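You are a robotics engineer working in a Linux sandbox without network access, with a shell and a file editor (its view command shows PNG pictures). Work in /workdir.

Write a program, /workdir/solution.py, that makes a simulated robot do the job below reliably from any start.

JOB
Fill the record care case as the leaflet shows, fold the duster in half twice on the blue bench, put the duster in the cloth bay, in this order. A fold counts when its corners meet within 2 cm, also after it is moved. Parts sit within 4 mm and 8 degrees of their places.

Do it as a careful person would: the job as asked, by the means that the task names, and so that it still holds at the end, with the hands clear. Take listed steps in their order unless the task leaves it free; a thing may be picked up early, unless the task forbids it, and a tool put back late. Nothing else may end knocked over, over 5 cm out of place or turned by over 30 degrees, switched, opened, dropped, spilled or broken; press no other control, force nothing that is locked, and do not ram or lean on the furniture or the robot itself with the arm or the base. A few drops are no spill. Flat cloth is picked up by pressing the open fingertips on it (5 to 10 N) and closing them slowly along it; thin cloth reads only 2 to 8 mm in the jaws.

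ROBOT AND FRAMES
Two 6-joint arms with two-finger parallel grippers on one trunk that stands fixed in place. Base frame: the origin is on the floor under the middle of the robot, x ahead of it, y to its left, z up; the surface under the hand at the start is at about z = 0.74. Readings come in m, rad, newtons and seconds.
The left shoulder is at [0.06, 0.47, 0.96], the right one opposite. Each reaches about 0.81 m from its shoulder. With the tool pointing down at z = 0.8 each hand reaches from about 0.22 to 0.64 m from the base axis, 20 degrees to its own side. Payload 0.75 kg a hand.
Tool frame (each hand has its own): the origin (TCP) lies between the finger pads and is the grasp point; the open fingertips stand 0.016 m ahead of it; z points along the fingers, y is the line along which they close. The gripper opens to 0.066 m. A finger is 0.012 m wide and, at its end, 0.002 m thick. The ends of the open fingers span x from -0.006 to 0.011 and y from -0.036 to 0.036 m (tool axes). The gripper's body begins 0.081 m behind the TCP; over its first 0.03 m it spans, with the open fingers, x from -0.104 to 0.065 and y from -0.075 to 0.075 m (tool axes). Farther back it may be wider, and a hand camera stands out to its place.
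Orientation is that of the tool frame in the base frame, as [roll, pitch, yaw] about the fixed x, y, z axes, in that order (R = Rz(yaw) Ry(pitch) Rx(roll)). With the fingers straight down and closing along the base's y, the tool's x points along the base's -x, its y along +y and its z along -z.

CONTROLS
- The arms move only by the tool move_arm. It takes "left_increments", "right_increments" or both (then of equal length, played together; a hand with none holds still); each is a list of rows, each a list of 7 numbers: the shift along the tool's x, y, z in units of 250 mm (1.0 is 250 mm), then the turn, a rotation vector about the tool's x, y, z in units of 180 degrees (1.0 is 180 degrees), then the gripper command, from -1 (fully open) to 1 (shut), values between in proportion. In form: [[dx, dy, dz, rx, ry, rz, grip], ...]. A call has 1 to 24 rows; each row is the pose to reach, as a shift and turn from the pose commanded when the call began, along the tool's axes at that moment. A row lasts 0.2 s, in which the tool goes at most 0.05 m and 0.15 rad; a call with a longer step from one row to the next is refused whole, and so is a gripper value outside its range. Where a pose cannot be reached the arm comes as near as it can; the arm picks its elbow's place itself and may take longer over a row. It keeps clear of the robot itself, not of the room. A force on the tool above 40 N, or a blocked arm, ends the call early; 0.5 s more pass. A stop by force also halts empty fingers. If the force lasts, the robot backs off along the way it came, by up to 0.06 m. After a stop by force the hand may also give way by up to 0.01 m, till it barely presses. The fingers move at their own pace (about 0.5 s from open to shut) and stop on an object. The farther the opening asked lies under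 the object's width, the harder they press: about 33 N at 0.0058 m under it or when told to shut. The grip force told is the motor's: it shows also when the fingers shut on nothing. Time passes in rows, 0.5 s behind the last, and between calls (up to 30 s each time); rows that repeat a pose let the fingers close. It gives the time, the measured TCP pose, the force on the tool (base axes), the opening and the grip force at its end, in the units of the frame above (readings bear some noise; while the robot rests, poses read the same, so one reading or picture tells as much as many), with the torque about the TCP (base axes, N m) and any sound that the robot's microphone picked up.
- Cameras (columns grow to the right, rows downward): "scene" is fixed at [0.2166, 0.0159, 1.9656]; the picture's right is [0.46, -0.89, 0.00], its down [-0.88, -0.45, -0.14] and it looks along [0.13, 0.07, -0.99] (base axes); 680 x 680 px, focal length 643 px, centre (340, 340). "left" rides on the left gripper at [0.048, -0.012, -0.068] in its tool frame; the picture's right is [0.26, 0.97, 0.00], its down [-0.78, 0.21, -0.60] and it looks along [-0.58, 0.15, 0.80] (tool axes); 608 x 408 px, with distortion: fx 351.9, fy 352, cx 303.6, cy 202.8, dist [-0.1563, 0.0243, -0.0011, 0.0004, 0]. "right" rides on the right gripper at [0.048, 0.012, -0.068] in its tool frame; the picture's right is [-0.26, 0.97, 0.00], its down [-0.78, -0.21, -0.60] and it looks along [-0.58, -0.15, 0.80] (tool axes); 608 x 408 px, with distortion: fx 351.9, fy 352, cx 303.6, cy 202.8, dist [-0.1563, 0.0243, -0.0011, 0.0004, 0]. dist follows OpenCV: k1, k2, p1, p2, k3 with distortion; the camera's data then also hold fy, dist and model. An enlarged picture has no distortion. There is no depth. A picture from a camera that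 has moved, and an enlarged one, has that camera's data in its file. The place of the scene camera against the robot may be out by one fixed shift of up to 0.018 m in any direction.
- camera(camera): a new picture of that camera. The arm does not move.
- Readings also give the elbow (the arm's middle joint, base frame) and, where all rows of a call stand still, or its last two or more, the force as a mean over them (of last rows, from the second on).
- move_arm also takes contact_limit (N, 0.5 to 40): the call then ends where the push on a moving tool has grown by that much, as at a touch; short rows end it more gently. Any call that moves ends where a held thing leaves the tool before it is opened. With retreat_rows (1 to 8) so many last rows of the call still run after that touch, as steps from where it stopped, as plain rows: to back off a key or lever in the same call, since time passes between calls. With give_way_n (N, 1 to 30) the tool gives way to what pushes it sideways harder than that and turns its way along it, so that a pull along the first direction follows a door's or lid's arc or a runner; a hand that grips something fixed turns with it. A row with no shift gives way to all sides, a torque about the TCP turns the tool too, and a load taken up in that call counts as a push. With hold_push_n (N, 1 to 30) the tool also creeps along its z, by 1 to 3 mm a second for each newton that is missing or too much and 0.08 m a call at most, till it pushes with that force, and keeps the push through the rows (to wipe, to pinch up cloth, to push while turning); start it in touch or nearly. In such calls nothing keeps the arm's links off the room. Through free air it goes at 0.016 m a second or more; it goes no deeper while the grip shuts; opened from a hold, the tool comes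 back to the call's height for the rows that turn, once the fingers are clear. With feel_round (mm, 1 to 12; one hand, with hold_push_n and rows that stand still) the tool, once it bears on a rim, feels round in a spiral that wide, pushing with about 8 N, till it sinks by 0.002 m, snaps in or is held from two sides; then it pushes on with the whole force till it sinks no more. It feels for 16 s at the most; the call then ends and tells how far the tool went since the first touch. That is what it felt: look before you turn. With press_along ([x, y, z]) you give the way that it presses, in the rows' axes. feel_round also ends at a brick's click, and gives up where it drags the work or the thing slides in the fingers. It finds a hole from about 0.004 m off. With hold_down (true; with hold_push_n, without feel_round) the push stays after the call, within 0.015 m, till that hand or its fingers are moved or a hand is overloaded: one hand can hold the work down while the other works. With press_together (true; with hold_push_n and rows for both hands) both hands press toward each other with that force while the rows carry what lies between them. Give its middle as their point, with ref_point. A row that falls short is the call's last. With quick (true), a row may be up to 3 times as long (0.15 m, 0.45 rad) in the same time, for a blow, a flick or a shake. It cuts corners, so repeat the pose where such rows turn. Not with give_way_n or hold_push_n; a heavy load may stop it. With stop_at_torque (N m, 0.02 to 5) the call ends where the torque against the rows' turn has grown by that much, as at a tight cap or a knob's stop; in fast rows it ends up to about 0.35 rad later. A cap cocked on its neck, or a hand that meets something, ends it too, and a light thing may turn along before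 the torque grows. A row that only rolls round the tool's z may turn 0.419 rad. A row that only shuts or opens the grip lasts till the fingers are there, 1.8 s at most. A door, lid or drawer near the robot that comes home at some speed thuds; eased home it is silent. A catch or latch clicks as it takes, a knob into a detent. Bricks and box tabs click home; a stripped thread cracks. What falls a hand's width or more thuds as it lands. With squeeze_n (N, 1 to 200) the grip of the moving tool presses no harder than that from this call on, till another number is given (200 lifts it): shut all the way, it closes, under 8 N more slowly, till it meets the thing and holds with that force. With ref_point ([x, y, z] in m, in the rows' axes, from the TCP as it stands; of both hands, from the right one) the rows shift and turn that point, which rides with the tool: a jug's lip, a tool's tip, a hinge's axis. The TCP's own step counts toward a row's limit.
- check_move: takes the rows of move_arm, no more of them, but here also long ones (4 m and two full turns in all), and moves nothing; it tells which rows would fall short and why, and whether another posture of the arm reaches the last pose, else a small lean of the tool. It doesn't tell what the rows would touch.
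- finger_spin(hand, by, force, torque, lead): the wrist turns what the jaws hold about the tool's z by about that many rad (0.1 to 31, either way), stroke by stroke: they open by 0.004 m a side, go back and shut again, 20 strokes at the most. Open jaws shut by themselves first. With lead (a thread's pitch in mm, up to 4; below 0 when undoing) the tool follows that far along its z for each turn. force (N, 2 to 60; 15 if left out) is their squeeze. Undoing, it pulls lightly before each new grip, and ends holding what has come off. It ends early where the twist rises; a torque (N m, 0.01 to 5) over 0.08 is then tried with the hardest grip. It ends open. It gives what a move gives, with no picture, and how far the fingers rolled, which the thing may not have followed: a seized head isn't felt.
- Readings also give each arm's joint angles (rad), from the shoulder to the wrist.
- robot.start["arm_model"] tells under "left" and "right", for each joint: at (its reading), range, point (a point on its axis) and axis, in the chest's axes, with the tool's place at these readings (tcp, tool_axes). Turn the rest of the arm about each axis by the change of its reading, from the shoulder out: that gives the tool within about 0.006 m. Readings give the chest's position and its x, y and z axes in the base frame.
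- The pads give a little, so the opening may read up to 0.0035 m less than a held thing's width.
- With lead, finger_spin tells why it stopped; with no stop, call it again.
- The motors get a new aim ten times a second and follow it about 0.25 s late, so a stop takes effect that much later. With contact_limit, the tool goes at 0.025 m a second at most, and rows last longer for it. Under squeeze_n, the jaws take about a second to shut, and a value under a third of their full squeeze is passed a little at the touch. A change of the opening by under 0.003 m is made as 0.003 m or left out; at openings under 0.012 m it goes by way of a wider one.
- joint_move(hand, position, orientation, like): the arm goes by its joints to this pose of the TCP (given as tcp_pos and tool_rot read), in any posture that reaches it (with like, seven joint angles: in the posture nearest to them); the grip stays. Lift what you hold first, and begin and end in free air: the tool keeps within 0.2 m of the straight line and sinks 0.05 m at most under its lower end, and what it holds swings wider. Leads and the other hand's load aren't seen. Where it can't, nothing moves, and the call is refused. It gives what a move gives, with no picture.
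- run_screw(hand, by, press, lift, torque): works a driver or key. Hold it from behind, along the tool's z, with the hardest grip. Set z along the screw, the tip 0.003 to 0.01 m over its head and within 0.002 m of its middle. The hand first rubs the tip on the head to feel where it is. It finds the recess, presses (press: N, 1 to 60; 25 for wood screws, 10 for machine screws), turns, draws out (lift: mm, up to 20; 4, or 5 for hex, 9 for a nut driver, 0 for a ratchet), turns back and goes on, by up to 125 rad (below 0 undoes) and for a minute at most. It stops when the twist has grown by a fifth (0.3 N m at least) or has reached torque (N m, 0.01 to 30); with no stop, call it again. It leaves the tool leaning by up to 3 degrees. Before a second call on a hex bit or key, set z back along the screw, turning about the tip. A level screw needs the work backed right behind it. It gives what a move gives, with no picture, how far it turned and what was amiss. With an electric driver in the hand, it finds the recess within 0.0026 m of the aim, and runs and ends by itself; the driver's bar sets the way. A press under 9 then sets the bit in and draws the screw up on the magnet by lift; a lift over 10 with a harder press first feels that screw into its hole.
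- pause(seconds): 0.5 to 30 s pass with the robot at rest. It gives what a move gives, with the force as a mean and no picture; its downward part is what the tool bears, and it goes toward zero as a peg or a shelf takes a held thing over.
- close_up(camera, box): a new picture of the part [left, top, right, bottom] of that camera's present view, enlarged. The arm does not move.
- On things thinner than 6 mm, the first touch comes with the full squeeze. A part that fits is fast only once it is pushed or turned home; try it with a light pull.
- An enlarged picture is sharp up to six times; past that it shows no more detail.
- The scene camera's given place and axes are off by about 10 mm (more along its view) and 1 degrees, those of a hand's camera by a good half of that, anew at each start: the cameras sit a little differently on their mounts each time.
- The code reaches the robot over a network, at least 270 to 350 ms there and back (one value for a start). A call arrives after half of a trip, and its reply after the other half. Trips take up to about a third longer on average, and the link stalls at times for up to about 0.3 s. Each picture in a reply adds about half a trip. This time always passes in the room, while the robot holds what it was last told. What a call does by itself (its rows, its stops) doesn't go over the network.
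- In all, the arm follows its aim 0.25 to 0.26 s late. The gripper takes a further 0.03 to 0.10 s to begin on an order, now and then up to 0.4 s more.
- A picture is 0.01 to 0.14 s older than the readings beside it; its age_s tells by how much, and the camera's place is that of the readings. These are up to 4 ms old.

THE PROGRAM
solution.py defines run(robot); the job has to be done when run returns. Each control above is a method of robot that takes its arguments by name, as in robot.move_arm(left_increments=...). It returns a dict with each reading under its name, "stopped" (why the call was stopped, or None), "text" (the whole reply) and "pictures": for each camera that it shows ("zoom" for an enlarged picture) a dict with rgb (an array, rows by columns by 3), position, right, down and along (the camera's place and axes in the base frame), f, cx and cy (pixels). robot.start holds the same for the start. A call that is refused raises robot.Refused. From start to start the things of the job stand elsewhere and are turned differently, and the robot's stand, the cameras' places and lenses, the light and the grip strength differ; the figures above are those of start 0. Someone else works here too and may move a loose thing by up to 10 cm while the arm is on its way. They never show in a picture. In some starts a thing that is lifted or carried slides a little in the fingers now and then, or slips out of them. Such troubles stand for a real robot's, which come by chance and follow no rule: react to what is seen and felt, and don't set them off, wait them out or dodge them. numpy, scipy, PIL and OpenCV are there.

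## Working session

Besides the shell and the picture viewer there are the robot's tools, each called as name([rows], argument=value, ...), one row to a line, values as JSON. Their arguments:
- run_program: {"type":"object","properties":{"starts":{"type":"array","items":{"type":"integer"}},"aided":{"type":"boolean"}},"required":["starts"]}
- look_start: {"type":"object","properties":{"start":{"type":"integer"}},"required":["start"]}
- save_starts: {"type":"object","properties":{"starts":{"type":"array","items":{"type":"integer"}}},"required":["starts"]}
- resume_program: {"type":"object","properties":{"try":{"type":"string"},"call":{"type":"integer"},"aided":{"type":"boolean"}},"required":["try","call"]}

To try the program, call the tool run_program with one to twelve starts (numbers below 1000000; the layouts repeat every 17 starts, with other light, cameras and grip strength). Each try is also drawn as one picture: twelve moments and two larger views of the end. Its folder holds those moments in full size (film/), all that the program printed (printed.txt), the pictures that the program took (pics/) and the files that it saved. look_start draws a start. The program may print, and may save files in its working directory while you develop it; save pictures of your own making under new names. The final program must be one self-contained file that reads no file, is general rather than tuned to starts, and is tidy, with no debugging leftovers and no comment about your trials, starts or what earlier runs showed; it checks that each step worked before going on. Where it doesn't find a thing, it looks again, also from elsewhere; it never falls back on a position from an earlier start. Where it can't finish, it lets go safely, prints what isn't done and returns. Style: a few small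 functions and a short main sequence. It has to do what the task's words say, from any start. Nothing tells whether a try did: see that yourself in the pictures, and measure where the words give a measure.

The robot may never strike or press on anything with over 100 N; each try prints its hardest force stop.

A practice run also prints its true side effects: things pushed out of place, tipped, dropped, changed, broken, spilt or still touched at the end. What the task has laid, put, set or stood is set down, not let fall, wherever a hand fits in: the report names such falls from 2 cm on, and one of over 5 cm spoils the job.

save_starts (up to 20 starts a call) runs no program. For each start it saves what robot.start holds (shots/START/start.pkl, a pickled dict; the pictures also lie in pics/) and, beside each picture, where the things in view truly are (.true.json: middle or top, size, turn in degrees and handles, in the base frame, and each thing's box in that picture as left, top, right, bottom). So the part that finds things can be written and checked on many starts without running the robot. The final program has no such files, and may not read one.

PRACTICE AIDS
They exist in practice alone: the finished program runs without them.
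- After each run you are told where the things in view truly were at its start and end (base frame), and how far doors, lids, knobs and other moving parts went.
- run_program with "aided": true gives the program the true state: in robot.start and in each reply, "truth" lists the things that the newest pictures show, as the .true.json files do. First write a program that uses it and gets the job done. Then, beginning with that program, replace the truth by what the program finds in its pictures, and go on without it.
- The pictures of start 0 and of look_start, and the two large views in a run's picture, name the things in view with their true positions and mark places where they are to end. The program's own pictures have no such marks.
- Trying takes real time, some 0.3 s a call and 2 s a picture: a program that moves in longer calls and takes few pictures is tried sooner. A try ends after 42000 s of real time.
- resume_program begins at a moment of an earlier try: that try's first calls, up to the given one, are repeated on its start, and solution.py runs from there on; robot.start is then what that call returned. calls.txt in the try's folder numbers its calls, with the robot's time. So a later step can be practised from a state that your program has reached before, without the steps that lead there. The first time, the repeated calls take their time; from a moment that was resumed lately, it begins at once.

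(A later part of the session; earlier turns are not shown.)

View /workdir/v/a.png

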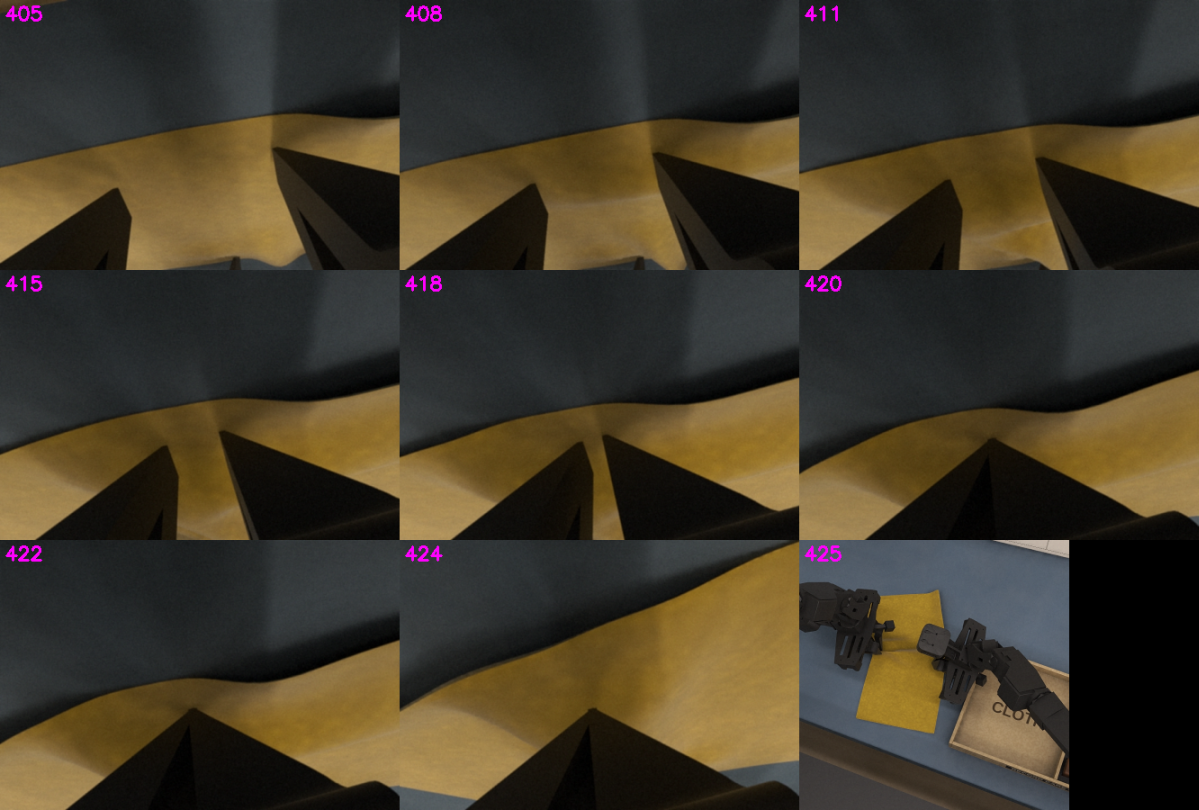

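```bash
cd /workdir && ls && wc -l src/*.py
```

```text
__pycache__
build.sh
cache
case0.py
cl.py
cl.sh
core.py
cs.sh
dev.py
e1.py
e10.py
e11.py
e12.py
e13.py
e14.py
e15.py
e16.py
e17.py
e18.py
e19.py
e2.py
e20.py
e21.py
e22.py
e23.py
e24.py
e25.py
e26.py
e27.py
e28.py
e29.py
e3.py
e30.py
e31.py
e32.py
e33.py
e4.py
e40.py
e41.py
e42.py
e43.py
e5.py
e6.py
e7.py
e8.py
e9.py
fin.py
fit1.pkl
fit2.pkl
kin0.py
kin1.py
lib0.py
mont.py
ms.sh
o1.txt
o2.txt
ov.py
pics
prof.py
runs
sc.sh
shots
show.py
sm.sh
solution.py
src
start0
t1.py
t10.py
t11.py
t12.py
t13.py
t14.py
t15.py
t2.py
t20.py
t21.py
t22.py
t23.py
t24.py
t25.py
t26.py
t27.py
t28.py
t3.py
t4.py
t5.py
t6.py
t7.py
t8.py
t9.py
tools.py
tr.py
trc.py
v
vis0.py
  112 src/10_geometry.py
  168 src/20_vision.py
  189 src/25_parts.py
  260 src/30_arm.py
  138 src/35_scene.py
  153 src/40_plan.py
  182 src/50_pack.py
  319 src/60_cloth.py
 1521 total
```

```bash
cd /workdir && cat src/60_cloth.py
```

```text
# ---------------------------------------------------------------- seeing the duster

SIDE = 0.2995
QUARTER_TURN = np.pi / 2
Patch = namedtuple("Patch", "area border")  # points all over the duster, and along its edge where that is not hidden


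def yellow_patch(view, middle, half, faint=0.5):
    """The duster as the view shows it within half of a point, with what its sheen makes faint; None if it does not."""
    cell = half / 280
    ticks = np.arange(-half, half, cell)
    points = lift(grid(middle[0] + ticks, middle[1] + ticks), middle[2]).reshape(len(ticks), len(ticks), 3)
    pixels = view.project(points)
    yellow, known = -view.tints(pixels)[..., 1], view.shows(pixels)
    _, labels = cv2.connectedComponents(cv2.morphologyEx(((yellow > faint) & known).astype(np.uint8), cv2.MORPH_OPEN, np.ones((3, 3))))
    area = ((np.bincount(labels.ravel(), (yellow > 0.8).ravel()) * cell ** 2 > 0.002)[labels] & (labels > 0)).astype(np.uint8)
    if not area.any():
        return None
    cv2.drawContours(area, cv2.findContours(area, cv2.RETR_EXTERNAL, cv2.CHAIN_APPROX_NONE)[0], -1, 1, -1)
    edge = cv2.morphologyEx(area, cv2.MORPH_GRADIENT, cv2.getStructuringElement(cv2.MORPH_CROSS, (3, 3)))
    return Patch(points[area > 0], points[edge & cv2.erode(known.astype(np.uint8), np.ones((7, 7)), borderValue=0) > 0])


def beside_case(scene, view):
    """The view with the case and its parts blanked out."""
    view = without(view, scene.places)
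    hide(view, apply(scene.case, grid((-1, 1), (-1, 1), (0, 1)) * (*CASE, RIM)))
    return view


def four_corners(patch):
    """Corners of the straight sides that fit a patch, leftward round from the near right; None if a side is hidden."""
    corners = cv2.boxPoints(cv2.minAreaRect(patch.area[:, :2].astype(np.float32))).astype(float)
    around = corners - corners.mean(0)
    corners, points = corners[np.argsort(np.arctan2(around[:, 1], around[:, 0]))], patch.border[:, :2]
    for width in (0.025, 0.012, 0.006):
        lines = []
        for start, end in zip(corners, np.roll(corners, -1, 0)):
            along, length = unit(end - start), np.linalg.norm(end - start)
            s, d = ((points - start) @ [[along[0], -along[1]], [along[1], along[0]]]).T
            side = (np.abs(d) < width) & (s > width) & (s < length - width)
            if side.sum() < 40 or np.ptp(s[side]) < 0.4 * length:
                return None
            dx, dy, x, y = cv2.fitLine(points[side].astype(np.float32) * 1000, cv2.DIST_HUBER, 0, 0.01, 0.001).ravel()
            lines.append(np.cross((x / 1000, y / 1000, 1), (dx, dy, 0)))
        crossings = np.cross(np.roll(lines, 1, 0), lines)
        corners = crossings[:, :2] / crossings[:, 2:]
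    return lift(corners, BENCH)


def overlook(arm, point, distance, turn):
    """A pose from which the hand camera sees a point between the fingertips, from as nearly above as it can."""
    mount = MOUNTS[arm.side][:3, 3]
    sight = unit(PAD - mount)
    for tilt in np.arange(-0.25, 0.9, 0.05):
        turned = tool((0, 0, 0), bearing(point - arm.foot[:3, 3]) + turn, tilt)
        T = pose(point - apply(turned, mount + distance * sight)) @ turned
        if arm.reaches(T) and arm.joints(T)[2] > 0.7:
            return T
    raise Unfinished("the %s hand has no view of the duster" % arm.side)


def find_duster(scene):
    """The duster in a new picture of the fixed camera."""
    view = View(scene.robot.camera(camera="scene")["pictures"]["scene"])
    view.T = scene.whole.T
    return yellow_patch(beside_case(scene, view), scene.case[:3, 3] + (0.1, 0.3, 0), 0.55)


def see_duster(scene, arm):
    """Its corners as this hand's camera sees them, looking from other sides where that is needed."""
    patch, arm.grip = find_duster(scene), OPEN
    for turn in (0, 0.7, -0.7, 1.4, -1.4):
        area = patch.area if patch else apply(scene.case, lift(grid((-0.1, 0.2), (0.2, 0.6)), 0))
        middle, size = (area.min(0) + area.max(0)) / 2, np.ptp(area, axis=0).max()
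        travel(scene, arm, overlook(arm, middle, 0.25 + 0.75 * size, turn))
        patch = yellow_patch(beside_case(scene, arm.look()), middle, 0.6 * size + 0.08)
        corners = patch and four_corners(patch)
        if corners is not None:
            park(scene, arm)
            return corners
    raise Unfinished("the duster's outline was not found")


def spans(corners):
    """Its two lengths away from the robot and its two lengths across."""
    return np.linalg.norm(corners[[[1, 2], [3, 2]]] - corners[[[0, 3], [0, 1]]], axis=-1)


def edge_touch(corners, side, inset):
    """The touch inside the middle of a side, heading inward; the sides are right, far, left and near."""
    start, end = corners[side], corners[(side + 1) % 4]
    inward = np.cross((0, 0, 1), unit(end - start))
    return np.r_[(start + end) / 2 + inset * inward, bearing(inward), 0, 0]


# ---------------------------------------------------------------- handling cloth
# A touch is where the fingertips are, their heading, and how they lean ahead and to the left (as tangents).

def touch_at(frame, x, y, z, yaw, ahead=0, left=0):
    return np.r_[apply(frame, (x, y, z)), heading(frame) + yaw, ahead, left]


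def touching(touch):
    """The tool pose for a touch."""
    ahead, left = flat(0, 0, 0, touch[3])[:3, :2].T
    z = unit(touch[4] * ahead + touch[5] * left - (0, 0, 1))
    y, T = unit(left - z * (left @ z)), np.eye(4)
    T[:3, :3] = np.c_[np.cross(y, z), y, z]
    return raised(pose(touch[:3]) @ T, 0.0085 * abs(T[2, 0])) @ pose(-PAD)


def present_touch(arm, near):
    """The touch of a hand as it stands, with its heading counted near to this angle."""
    T = arm.T
    yaw = bearing(T[:3, 1] - T[:3, 2] * T[2, 1] / T[2, 2]) - QUARTER_TURN
    lean = apply(flat(0, 0, 0, -yaw), T[:3, 2] / -T[2, 2])[:2]
    return np.r_[apply(raised(T, -0.0085 * abs(T[2, 0])), PAD), near + (yaw - near + np.pi) % (2 * np.pi) - np.pi, lean]


def reaching(arm, touch, level):
    """That pose, leaning farther where the arm's reach needs it; level keeps both fingertips at one height."""
    out = unit(apply(flat(0, 0, 0, -touch[3]), touch[:3] - arm.foot[:3, 3])[:2])
    against = min(out @ unit(touch[4:]), 0) * min(np.linalg.norm(touch[4:]) / 0.3, 1)
    more = np.sign(out) * (1, 0) if level else unit(out - against * unit(touch[4:]))
    for way, lean in product((more, out), np.tan(np.arange(0, 1.25, 0.01))):
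        T = touching(touch + np.r_[0, 0, 0, 0, lean * way])
        if arm.joints(T)[2] > 0.7 and arm.joints(T)[1] < 1.15:
            return T
    raise Unfinished("the duster is out of the %s hand's reach" % arm.side)


def joint_paths(routes, step, level=False):
    """Each arm's way along its route of touches, all in step."""
    legs = [np.linalg.norm(np.diff(route, axis=0) * np.repeat([1, 0.15], 3), axis=1) for route in routes.values()]
    marks = np.r_[0, np.cumsum(np.max(legs, axis=0))]
    ticks = np.linspace(0, marks[-1], int(marks[-1] / step) + 2)[1:]
    between = {arm: np.transpose([np.interp(ticks, marks, column) for column in np.transpose(route)]) for arm, route in routes.items()}
    return {arm: [arm.joints(reaching(arm, touch, level)) for touch in touches] for arm, touches in between.items()}


def pushing(aim, push):
    """The joint aim with as much more on the shoulder as makes the fingertips press by about push newtons."""
    return aim + (0, push * np.hypot(*forward(aim)[:2, 3]) / 150, 0, 0, 0, 0)


def press(scene, touches, opening, push):
    """Press the open fingertips on the cloth; gives the joint aims that keep them so."""
    poses, aims = {arm: reaching(arm, touch, True) for arm, touch in touches.items()}, {}
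    if any(hand_room(scene, T, opening, None) < 0.001 for T in poses.values()):
        raise Unfinished("there is no room for the hand at the duster")
    for arm, T in poses.items():
        arm.grip = opening
        travel(scene, arm, raised(T, 0.04))
        down = arm.leads([arm.joints(raised(T, height)) for height in np.linspace(0.036, 0, 13)], False)
        aims[arm] = down + [pushing(down[-1], push * share) for share in (0.5, 1, 1, 1)]
    play(aims)
    return {arm: rows[-1] for arm, rows in aims.items()}


def set_jaws(aims, openings):
    """Take the jaws through these openings at fixed aims. Cloth that shifts in them can end a call early."""
    for opening in openings:
        for arm in aims:
            arm.grip = opening
        for _ in range(2):
            with suppress(Retry):
                play({arm: [aim] for arm, aim in aims.items()})
                break


def holds_cloth(arm):
    return arm.grip == 0 and arm.opening > 0.0008


def carry(routes, step=0.015):
    """Take the pinched cloth from where the hands are along their routes."""
    paths = joint_paths({arm: [present_touch(arm, route[0][3]), *route] for arm, route in routes.items()}, step)
    for _ in range(4):
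        try:
            play({arm: arm.leads(path, True) for arm, path in paths.items()})
            paths = None
        except Retry:
            done = sum(np.linalg.norm(np.array(path) - arm.q, axis=1) for arm, path in paths.items()).argmin()
            paths = {arm: path[done:] for arm, path in paths.items()}
        if not all(map(holds_cloth, routes)):
            raise Retry("the duster is not in the jaws")
        if not paths:
            return
    raise Retry("an arm is held up")


def pinch(scene, touches, opening, push):
    """Press on the cloth, shut the jaws slowly along it and lift the fingertips clear."""
    aims = press(scene, touches, opening, push)
    set_jaws(aims, np.linspace(opening, 0, 11)[1:].tolist() + [0])
    carry({arm: [present_touch(arm, touch[3]) + (0, 0, 0.01, 0, 0, 0)] for arm, touch in touches.items()}, 0.004)


def release(scene, arms):
    """Open the jaws slowly where they are, and take the hands away."""
    set_jaws({arm: backward(inv(arm.shoulder) @ arm.aim) for arm in arms if arm.grip == 0}, (0.008, 0.014, 0.02))
    for arm in arms:
        arm.move(raised(arm.T, 0.04), step=0.006)
    for arm in arms:
        park(scene, arm)


def slide(scene, arm, start, goal):
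    """Pull the cloth over the bench under the open fingertips."""
    press(scene, {arm: start}, OPEN, 3)
    path = [arm.q] + joint_paths({arm: [start, goal]}, 0.008, True)[arm]
    ways = np.clip(np.diff(path, axis=0) / 0.0012, -1, 1)
    ways[:, 1] = 1
    aims = [pushing(arm.lead(q, way), 3) for q, way in zip(path[1:], ways)]
    play({arm: aims + aims[-1:]})
    release(scene, [arm])


# ---------------------------------------------------------------- folding the duster
# Both hands pinch the ends of the fold line and lift it, so that the halves hang side by side; then they lay it
# down, trailing the halves flat. The routes are the right hand's touches beside the case, in the case's axes.

SPREAD = np.array([0.025, 0.375])  # the middle of the duster before it is folded
FIRST_FOLD = [
    (-0.008, 0.25, 0.16, 1.27, 0.45, 0), (-0.04, 0.28, 0.16, 0.97, 0.45, 0), (-0.075, 0.33, 0.16, 0.67, 0.45, 0),
    (-0.115, 0.398, 0.16, 0.37, 0.45, 0), (-0.114, 0.39, 0.125, 0.37, 0.45, 0.1), (-0.109, 0.341, 0.075, 0.33, 0.45, 0.25),
    (-0.103, 0.283, 0.018, 0.27, 0.5, 0.25), (-0.101, 0.263, 0.004, 0.24, 0.55, 0.25), (-0.097, 0.228, 0.003, 0.2, 0.55, 0.25)]
SECOND_FOLD = [
    (0.14, 0.242, 0.15, QUARTER_TURN, 0.5, 0), (0.13, 0.242, 0.11, QUARTER_TURN, 0.5, -0.3),
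    (0.07, 0.242, 0.055, QUARTER_TURN, 0.5, -0.3), (0.02, 0.242, 0.015, QUARTER_TURN, 0.5, -0.3),
    (-0.005, 0.242, 0.004, QUARTER_TURN, 0.5, -0.3), (-0.07, 0.242, 0.003, QUARTER_TURN, 0.5, -0.3)]
INTO_BAY = [
    (-0.095, 0.235, 0.02, 1.77, 0.35, -0.1), (-0.1, 0.21, 0.06, 2.07, 0.4, -0.1), (-0.08, 0.16, 0.065, 2.37, 0.3, 0),
    (-0.02, 0.09, 0.05, 2.77, 0.1, 0.15), (0.062, 0.025, 0.014, np.pi, -0.35, 0.5)]


def folding_frame(scene, left, right):
    """A frame on the bench between the arms, with the case's left wall no farther left than in the case's own frame."""
    middle = (left.foot + right.foot)[:2, 3] / 2
    leftmost = apply(scene.case, lift(outline(CASE, 0, 0.01)[0], 0))[:, 1].max()
    return flat(middle[0] + 0.34, max(leftmost, middle[1] + 0.02) - CASE[1], BENCH)


def next_pull(frame, corners):
    """The pull by one side that the open duster needs to lie flat and square where both hands reach it, if any."""
    slack, off = SIDE - spans(corners).min(1), SPREAD - apply(inv(frame), corners.mean(0))[:2]
    askew = abs(edge_touch(corners, 0, 0)[3] - QUARTER_TURN)
    if slack.max() < 0.011 and np.abs(off).max() < 0.015 and askew < 0.08:
        return None
    axis = slack.argmax() if slack.max() > 0.011 else np.abs(off).argmax()
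    outward = np.eye(2)[axis] * np.sign(off[axis])
    start = edge_touch(corners, int(np.round(bearing(outward) / QUARTER_TURN) + 1) % 4, 0.04)
    goal = touch_at(frame, *SPREAD + (SIDE / 2 - 0.04) * outward, 0, bearing(-outward))
    goal[:2] += outward * max(slack[axis] + 0.005 - (goal - start)[:2] @ outward, 0)
    for touch in (start, goal):
        touch[3] = (touch[3] + 0.75 * np.pi) % np.pi - 0.75 * np.pi
    return start, goal


def fold(scene, left, right, corners, route, leans, opening, push):
    """Fold the duster along the line from the middle of its right side to the middle of its left side."""
    touches = {right: edge_touch(see_duster(scene, right), 0, 0.012), left: edge_touch(corners, 2, 0.012)}
    touches[left][3] = touches[right][3]
    touches[right][4], touches[left][4] = leans
    pinch(scene, touches, opening, push)
    lifted = {arm: present_touch(arm, QUARTER_TURN) + (0, 0, 0.15, 0, 0, 0) for arm in touches}
    carry({arm: [touch] for arm, touch in lifted.items()})
    for arm, touch in lifted.items():
        arm.trim = arm.trim + arm.joints(reaching(arm, touch, False)) - arm.q
    width = np.linalg.norm((lifted[left] - lifted[right])[:2])
    route = [touch_at(folding_frame(scene, left, right), *touch) for touch in route]
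    carry({right: route, left: [touch + (width * np.cos(touch[3]), width * np.sin(touch[3]), 0, 0, leans[1] - touch[4], 0) for touch in route]})
    release(scene, [left, right])


def stow(scene, arm):
    """Pinch the closed corner, where all layers join, and draw the duster low over the wall into the bay."""
    corners = see_duster(scene, arm)
    across, away = unit(corners[3] - corners[0]), unit(corners[1] - corners[0])
    pinch(scene, {arm: np.r_[corners[0] + 0.015 * across + 0.009 * away, bearing(across), 0.3, -0.04]}, 0.042, 2)
    carry({arm: [touch_at(scene.case, *touch) for touch in INTO_BAY]})
    release(scene, [arm])


def in_bay(scene, arm):
    """Whether the hand's camera shows the duster inside the bay, no larger than a neat quarter."""
    middle = apply(scene.case, (*BAY[0], FLOOR + 0.004))
    arm.grip = OPEN
    travel(scene, arm, overlook(arm, middle + (0, 0.03, 0), 0.42, 0))
    patch = yellow_patch(without(arm.look(), scene.places), middle, 0.2, faint=0.65)
    park(scene, arm)
    if patch is None:
        return False
    size = cv2.minAreaRect(patch.area[:, :2].astype(np.float32))[1]
    return within(BAY, apply(inv(scene.case), patch.area)).min() > -0.006 and max(size) < SIDE / 2 + 0.02


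def fold_and_stow(scene, left, right):
    """Look at the duster and take the next step with it, till it lies folded in the bay."""
    for _ in range(20):
        try:
            corners = see_duster(scene, left)
            length, width = spans(corners).mean(1)
            if width < 0.7 * SIDE and length < 0.7 * SIDE:
                stow(scene, right)
                break
            if width < 0.7 * SIDE:
                fold(scene, left, right, corners, SECOND_FOLD, (0.5, -0.25), 0.045, 16)
            elif pull := next_pull(folding_frame(scene, left, right), corners):
                slide(scene, left, *pull)
            else:
                fold(scene, left, right, corners, FIRST_FOLD, (0.45, 0), 0.04, 8)
        except Retry:
            release(scene, [left, right])
    if not in_bay(scene, right):
        raise Unfinished("the duster does not lie folded in its bay")
```

```bash
cd /workdir && cat src/10_geometry.py src/30_arm.py
```

```text
"""Fill the record care case, fold the duster twice and lay it in the cloth bay.

All poses are 4x4 matrices in one room frame: that of the scene camera, levelled on the case.
The case also serves as the target on which both arms are calibrated.
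"""
from collections import namedtuple
from contextlib import suppress
from copy import copy
from functools import cache
from itertools import product

import cv2
import numpy as np
from scipy.optimize import least_squares
from scipy.spatial import ConvexHull
from scipy.spatial.transform import Rotation

BENCH = 0.74


class Unfinished(Exception):
    """A step of the job could not be done."""


class Retry(Exception):
    """Things are not as they were seen, or an arm was stopped; the step begins anew with a fresh look."""


# ---------------------------------------------------------------- geometry

def pose(shift=(0, 0, 0), turn=(0, 0, 0)):
    T = np.eye(4)
    T[:3, :3] = cv2.Rodrigues(np.array(turn, float))[0]
    T[:3, 3] = shift
    return T


def flat(x, y, z, yaw=0.0):
    return pose((x, y, z), (0, 0, yaw))


def inv(T):
    U = np.eye(4)
    U[:3, :3] = T[:3, :3].T
    U[:3, 3] = -U[:3, :3] @ T[:3, 3]
    return U


def apply(T, points):
    return np.asarray(points) @ T[:3, :3].T + T[:3, 3]


def twist(T):
    """Shift and rotation vector of a pose."""
    return np.r_[T[:3, 3], Rotation.from_matrix(T[:3, :3]).as_rotvec()]


def bearing(v):
    return np.arctan2(v[1], v[0])


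def heading(T):
    return bearing(T[:, 0])


def raised(T, height):
    return pose((0, 0, height)) @ T


def blend(A, B, share):
    step = share * twist(inv(A) @ B)
    return A @ pose(step[:3], step[3:])


def tool(point, yaw, tilt=0.0):
    """Tool pose with the fingers down, leaning by tilt toward the heading yaw; they close across it."""
    return pose(point, (0, 0, yaw)) @ pose(turn=(0, np.pi - tilt, 0))


def unit(v):
    return v / (np.linalg.norm(v, axis=-1, keepdims=True) + 1e-12)


def lift(points, z):
    return np.c_[points, np.broadcast_to(z, len(points))]


def grid(*axes):
    return np.stack(np.meshgrid(*axes, indexing="ij"), -1).reshape(-1, len(axes))


def outside(core, radius, points):
    """Signed distance in the plane from a rectangle of half size core, grown by radius."""
    d = np.abs(points[..., :2]) - core
    return np.linalg.norm(np.maximum(d, 0), axis=-1) + np.minimum(d.max(-1), 0) - radius


def outline(core, radius, spacing):
    """Points round that grown rectangle, and their outward normals."""
    points, normals = [], []
    if radius > 0:
        count = 4 * int(np.ceil(radius * np.pi / 2 / spacing))
        angle = (np.arange(count) + 0.5) * 2 * np.pi / count
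        normals.append(np.c_[np.cos(angle), np.sin(angle)])
        points.append(np.sign(normals[0]) * core + radius * normals[0])
    for axis, sign in product((0, 1), (-1, 1)):
        count = int(2 * core[1 - axis] / spacing)
        along = ((np.arange(count) + 0.5) / max(count, 1) * 2 - 1) * core[1 - axis]
        normals.append(np.tile(sign * np.eye(2)[axis], (count, 1)))
        points.append(normals[-1] * (core[axis] + radius) + np.outer(along, np.eye(2)[1 - axis]))
    return np.vstack(points), np.vstack(normals)


# ---------------------------------------------------------------- the arms

UPPER, FORE, HAND, CRANK = np.hypot(0.05955, 0.3), 0.3, 0.1997, np.arctan2(0.05955, 0.3)
OPEN = 0.066
SAFE = BENCH + 0.16
MOUNTS = {"left": pose((0.0476, -0.0125, -0.0677), (-0.5435, -0.4178, 1.2642)),
          "right": pose((0.0475, 0.0125, -0.0668), (-0.4484, -0.5820, 1.7592))}
ERROR_SIGMA = np.repeat([0.015, 0.05, 0.02, 0.02, 0.004, 0.007], 3)


def forward(q):
    """Tool pose from the shoulder for six joint angles."""
    upper = pose(turn=(0, 0, q[0])) @ pose(turn=(0, q[1] + CRANK, 0)) @ pose((0, 0, UPPER), (0, q[2] - CRANK, 0))
    return upper @ pose((0, 0, FORE), (0, 0, q[3])) @ pose(turn=(0, q[4], 0)) @ pose((0, 0, HAND), (0, 0, q[5]))


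def backward(T):
    """Joint angles for a tool pose from the shoulder; the elbow stays a little bent where it is out of reach."""
    wrist = T[:3, 3] - HAND * T[:3, 2]
    bend = np.arccos(np.clip((wrist @ wrist - UPPER ** 2 - FORE ** 2) / (2 * UPPER * FORE), -1, 0.96))
    waist = np.arctan2(wrist[1], wrist[0])
    lean = np.arctan2(np.hypot(*wrist[:2]), wrist[2]) - np.arctan2(FORE * np.sin(bend), UPPER + FORE * np.cos(bend))
    M = (pose(turn=(0, 0, waist)) @ pose(turn=(0, lean + bend, 0))).T @ T
    return np.array([waist, lean - CRANK, bend + CRANK, np.arctan2(M[1, 2], M[0, 2]),
                     np.arccos(np.clip(M[2, 2], -1, 1)), np.arctan2(M[2, 1], -M[2, 0])])


def moments(q, load):
    """Torque on the shoulder from the arm and its load, and on the elbow and the wrist from the load alone."""
    elbow = UPPER * np.sin(q[1] + CRANK)
    wrist, reach = elbow + FORE * np.sin(q[1] + q[2]), np.hypot(*forward(q)[:2, 3])
    return np.array([0, 8 * elbow + 7.9 * wrist + (3.4 + load) * reach, load * (reach - elbow), 0, load * (reach - wrist), 0])


def friction_lead(q, direction, load):
    """How far the joints' aim has to lie from q to hold them there (direction 0) or to move them on (+-1)."""
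    torque = moments(q, load)
    sag = (0, 0, 5, 0, 0, 0) + torque * (0, 3.7, 3, 0, 10, 0)
    band = (3, 12.5, 7.5, 1.5, 4.5, 2.5) + torque * (0, 1.2, 0.5, 0, 2, 0)
    return (band * direction - sag) / 1000


def sweep(start, end, pace=1.0):
    """A path on which all joints turn evenly."""
    count = int(np.abs((end - start) / (0.07, 0.1, 0.13, 0.12, 0.12, 0.12)).max() / pace) + 1
    return [start + (end - start) * (k + 1) / count for k in range(count)]


def finger_corners(opening, side):
    """Corners of the wedge that holds one finger, in the tool frame."""
    tip = grid((-0.006, 0.011), (0, 0.003), (0.016,))
    root = grid((-0.031, 0.035), (0, 0.032), (-0.052,))
    return (np.vstack([tip, root]) + (0, opening / 2, 0)) * (1, side, 1)


class Arm:
    """One arm, moved and read in the room frame."""

    def __init__(self, robot, side):
        self.robot, self.side = robot, side
        self.shoulder = pose(np.add(robot.start["arm_model"][side]["point"][1], robot.start["chest position"]))
        self.errors = np.zeros(18)  # joint offsets, then shift and turn of the arm's foot and of its camera
        self.trim = np.zeros(6)  # what the joints need on top of their lead, as learnt at the present spot
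        self.bench = None  # the bench's colour in its camera
        self.grip, self.load = OPEN, 0.0
        self.read(robot.start)
        self.aim = self.told

    def read(self, reply):
        turn = Rotation.from_euler("xyz", reply[self.side + "_tool_rot"]).as_rotvec()
        self.told = pose(reply[self.side + "_tcp_pos"], turn)
        self.opening = reply[self.side + "_opening"]
        self.force = np.array(reply[self.side + "_force"])

    @property
    def q(self):
        return backward(inv(self.shoulder) @ self.told)

    @property
    def T(self):
        return self.place(self.q)

    @property
    def foot(self):
        """The shoulder's place in the room frame."""
        return self.shoulder @ pose(self.errors[6:9], self.errors[9:12])

    def place(self, q):
        return self.foot @ forward(q + self.errors[:6])

    def joints(self, T):
        return backward(inv(self.foot) @ T) - self.errors[:6]

    def reaches(self, T):
        q = self.joints(T)
        return abs(q[0]) < 1.5 and -0.6 < q[1] < 1.19 and 0.55 < q[2] < 2.65 and abs(q[3]) < 1.7 and 0.3 < q[4] < 2.1 and abs(q[5]) < 2.9

    def eye(self, told):
        """True pose of the hand camera from the pose told with a picture."""
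        mount = MOUNTS[self.side]
        q = backward(inv(self.shoulder) @ told @ inv(mount))
        return self.place(q) @ pose(self.errors[12:15], self.errors[15:]) @ mount

    def look(self):
        view = View(self.robot.camera(camera=self.side)["pictures"][self.side])
        self.told = view.told @ inv(MOUNTS[self.side])
        view.T, view.bench = self.eye(view.told), view.bench if self.bench is None else self.bench
        for side in (-1, 1):
            corners = finger_corners(self.opening, side)
            share = np.linspace(0, 1, 8)[:, None, None, None]
            points = (corners[:4, None] * (1 - share) + corners[None, 4:] * share).reshape(-1, 3)
            pixels = view.project(apply(self.T, points)).astype(np.int32)
            cv2.fillConvexPoly(view.hidden, cv2.convexHull(pixels), 1)
        return view

    def jump(self, T):
        """Go through free air by the robot's own planning, which also sets the aim anew."""
        self.aim = self.shoulder @ forward(self.joints(T))
        angles = Rotation.from_matrix(self.aim[:3, :3]).as_euler("xyz")
        check([self], self.robot.joint_move(hand=self.side, position=self.aim[:3, 3].tolist(), orientation=angles.tolist()))

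    def row(self, aim):
        return [*(twist(inv(self.aim) @ aim) / np.repeat([0.25, np.pi], 3)).tolist(), float(1 - 2 * self.grip / OPEN)]

    def lead(self, q, direction):
        return q + friction_lead(q, direction, self.load) + self.trim

    def leads(self, path, rest):
        """Joint aims that lead each joint along a path against its friction; at rest the lead is taken off."""
        steps = np.diff([self.q] + path, axis=0)
        steps += 0.3 * (path[-1] - self.q) * (len(path) < 9)
        aims = [self.lead(q, np.clip(step / 0.0008, -1, 1)) for q, step in zip(path, steps)]
        return aims + [aims[-1]] * 2 + [self.lead(path[-1], 0)] if rest else aims

    def follow(self, path, rest=True):
        play({self: self.leads(path, rest)})

    def line(self, start, goal, step):
        gap = twist(inv(start) @ goal)
        count = int(max(np.linalg.norm(gap[:3]) / step, np.linalg.norm(gap[3:]) / 0.11)) + 1
        return [self.joints(blend(start, goal, (k + 1) / count)) for k in range(count)]

    def move(self, *goals, step=0.03, rest=True):
        """Go straight from pose to pose."""
        self.follow([q for leg in zip((self.T, *goals), goals) for q in self.line(*leg, step)], rest)

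    def lower(self, start, goal, step=0.002):
        """Come from start to goal in one steady move, as small corrections stick and jump; gives what it is off."""
        self.follow(self.line(self.T, start, 0.008) + self.line(start, goal, step))
        return (self.T - goal)[:3, 3]

    def settle(self, start, goal, tolerance, tries=3):
        """Come down like that through free air, learning the joints' friction, till it ends near enough."""
        for _ in range(tries):
            off = self.lower(start, goal, 0.003)
            self.trim = self.trim + np.clip(0.6 * (self.joints(goal) - self.q), -0.006, 0.006)
            if np.linalg.norm(off * (1, 1, 0.6)) < tolerance:
                return

    def swing(self, goal):
        """Go to a pose high above the bench by turning all joints evenly."""
        self.follow(sweep(self.q, self.joints(goal)))

    def stay(self, grips, **options):
        """Keep the aim while the jaws go through these openings."""
        self.grip = grips[-1]
        rows = [[0.0] * 6 + [float(1 - 2 * grip / OPEN)] for grip in grips]
        check([self], self.robot.move_arm(**{self.side + "_increments": rows}, **options))

    def parking(self):
        out = np.sign(self.shoulder[1, 3])
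        return tool(self.shoulder[:3, 3] + (0.2, 0.24 * out, 0.04), 0.6 * out)


def check(arms, reply):
    """Take the readings of a call. One that ended early leaves the arms resting where they got to."""
    for arm in arms:
        arm.read(reply)
    if reply["stopped"] or "out of reach" in reply["text"]:
        for arm in arms:
            arm.aim = arm.shoulder @ forward(arm.lead(arm.q, 0))
        raise Retry(reply["stopped"] or "out of reach")


def play(aims):
    """Play each arm's list of joint aims as rows, all in step."""
    rows = {arm: [arm.aim] for arm in aims}
    for angles in zip(*aims.values()):
        legs = {arm: (rows[arm][-1], arm.shoulder @ forward(q)) for arm, q in zip(aims, angles)}
        steps = np.array([twist(inv(start) @ end) for start, end in legs.values()]).reshape(-1, 2, 3)
        count = int((np.linalg.norm(steps, axis=-1) / (0.047, 0.14)).max()) + 1
        for arm, leg in legs.items():
            rows[arm] += [blend(*leg, (k + 1) / count) for k in range(count)]
    for first in range(1, max(map(len, rows.values()), default=0), 24):
        batch = {arm: poses[first:first + 24] for arm, poses in rows.items()}
        check(batch, arm.robot.move_arm(**{arm.side + "_increments": [arm.row(T) for T in batch[arm]] for arm in batch}))
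        for arm in batch:
            arm.aim = batch[arm][-1]


def viewpoints(arm, case, count):
    """Poses from which the hand camera sees the case, as unlike in their joint angles as can be."""
    mount, options = MOUNTS[arm.side][:3, 3], []
    middle, sight = apply(case, (0, -0.07, FOAM)), unit(np.array([-0.42, mount[1], 0.9]))
    for yaw, tilt, roll in product(np.radians(np.arange(-120, 121, 10)), np.arange(-0.45, 0.7, 0.18), (-0.35, 0, 0.35)):
        turned = tool((0, 0, 0), yaw, tilt) @ pose(turn=roll * sight)
        for distance in np.arange(0.22, 0.8, 0.06):
            T = pose(middle - apply(turned, mount + distance * sight)) @ turned
            if 0.25 < T[0, 3] < middle[0] + 0.1 and SAFE < T[2, 3] < SAFE + 0.2 and arm.reaches(T):
                options.append((distance + 0.1 * abs(tilt + 0.2), T))
    if len(options) < count:
        raise Unfinished("the %s hand has no view of the case" % arm.side)
    options.sort(key=lambda option: option[0])
    poses = [T for cost, T in options if cost < options[0][0] + 0.18]
    angles, chosen = np.array([arm.joints(T) for T in poses]) * (2, 3, 2, 1.5, 1.5, 0.6), [0]
    while len(chosen) < count:
        chosen.append(np.linalg.norm(angles[:, None] - angles[chosen], axis=-1).min(1).argmax())
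    order = [chosen.pop(0)]
    while chosen:
        order.append(chosen.pop(np.linalg.norm(angles[chosen] - angles[order[-1]], axis=1).argmin()))
    return [poses[k] for k in order]


def solve_errors(arm, case, sightings):
    """Set the arm's errors to those that best explain how its camera saw the case."""
    def misfit(errors):
        arm.errors = errors
        gaps = [root @ twist(inv(arm.eye(told) @ seen) @ case) for told, seen, root in sightings]
        return np.r_[np.ravel(gaps), errors / ERROR_SIGMA]

    arm.errors = least_squares(misfit, arm.errors, loss="soft_l1", f_scale=3, x_scale=ERROR_SIGMA, max_nfev=12).x


def sight_case(view, guess):
    """The case as the camera sees it, with the weight of that sighting; None if it is not found."""
    seen, share, information = fit_case(view, guess)
    if share < 0.7:
        return None
    spread = np.linalg.inv(information + np.eye(6)) + np.diag(np.repeat([1.5e-4, 4e-4], 3) ** 2)
    return view.told, inv(view.T) @ seen, np.linalg.cholesky(np.linalg.inv(spread)).T


def calibrate(arm, case, count=8):
    """Find the arm's errors from pictures of the case."""
    views, sightings = [], []
    for T in viewpoints(arm, case, count):
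        arm.swing(T)
        views.append(arm.look())
        guess = case if len(sightings) > 2 else match_case(views[-1], case[:2, 3], 0.09, heading(case) + np.arange(-0.2, 0.21, 0.05))
        sightings += filter(None, [sight_case(views[-1], guess)])
        if sightings:
            solve_errors(arm, case, sightings)
    for view in views:
        view.T = arm.eye(view.told)
    sightings = list(filter(None, [sight_case(view, case) for view in views]))
    if len(sightings) < 5:
        raise Unfinished("the %s hand's camera did not find the case" % arm.side)
    solve_errors(arm, case, sightings)
    arm.bench = np.median([view.bench for view in views], axis=0)
```

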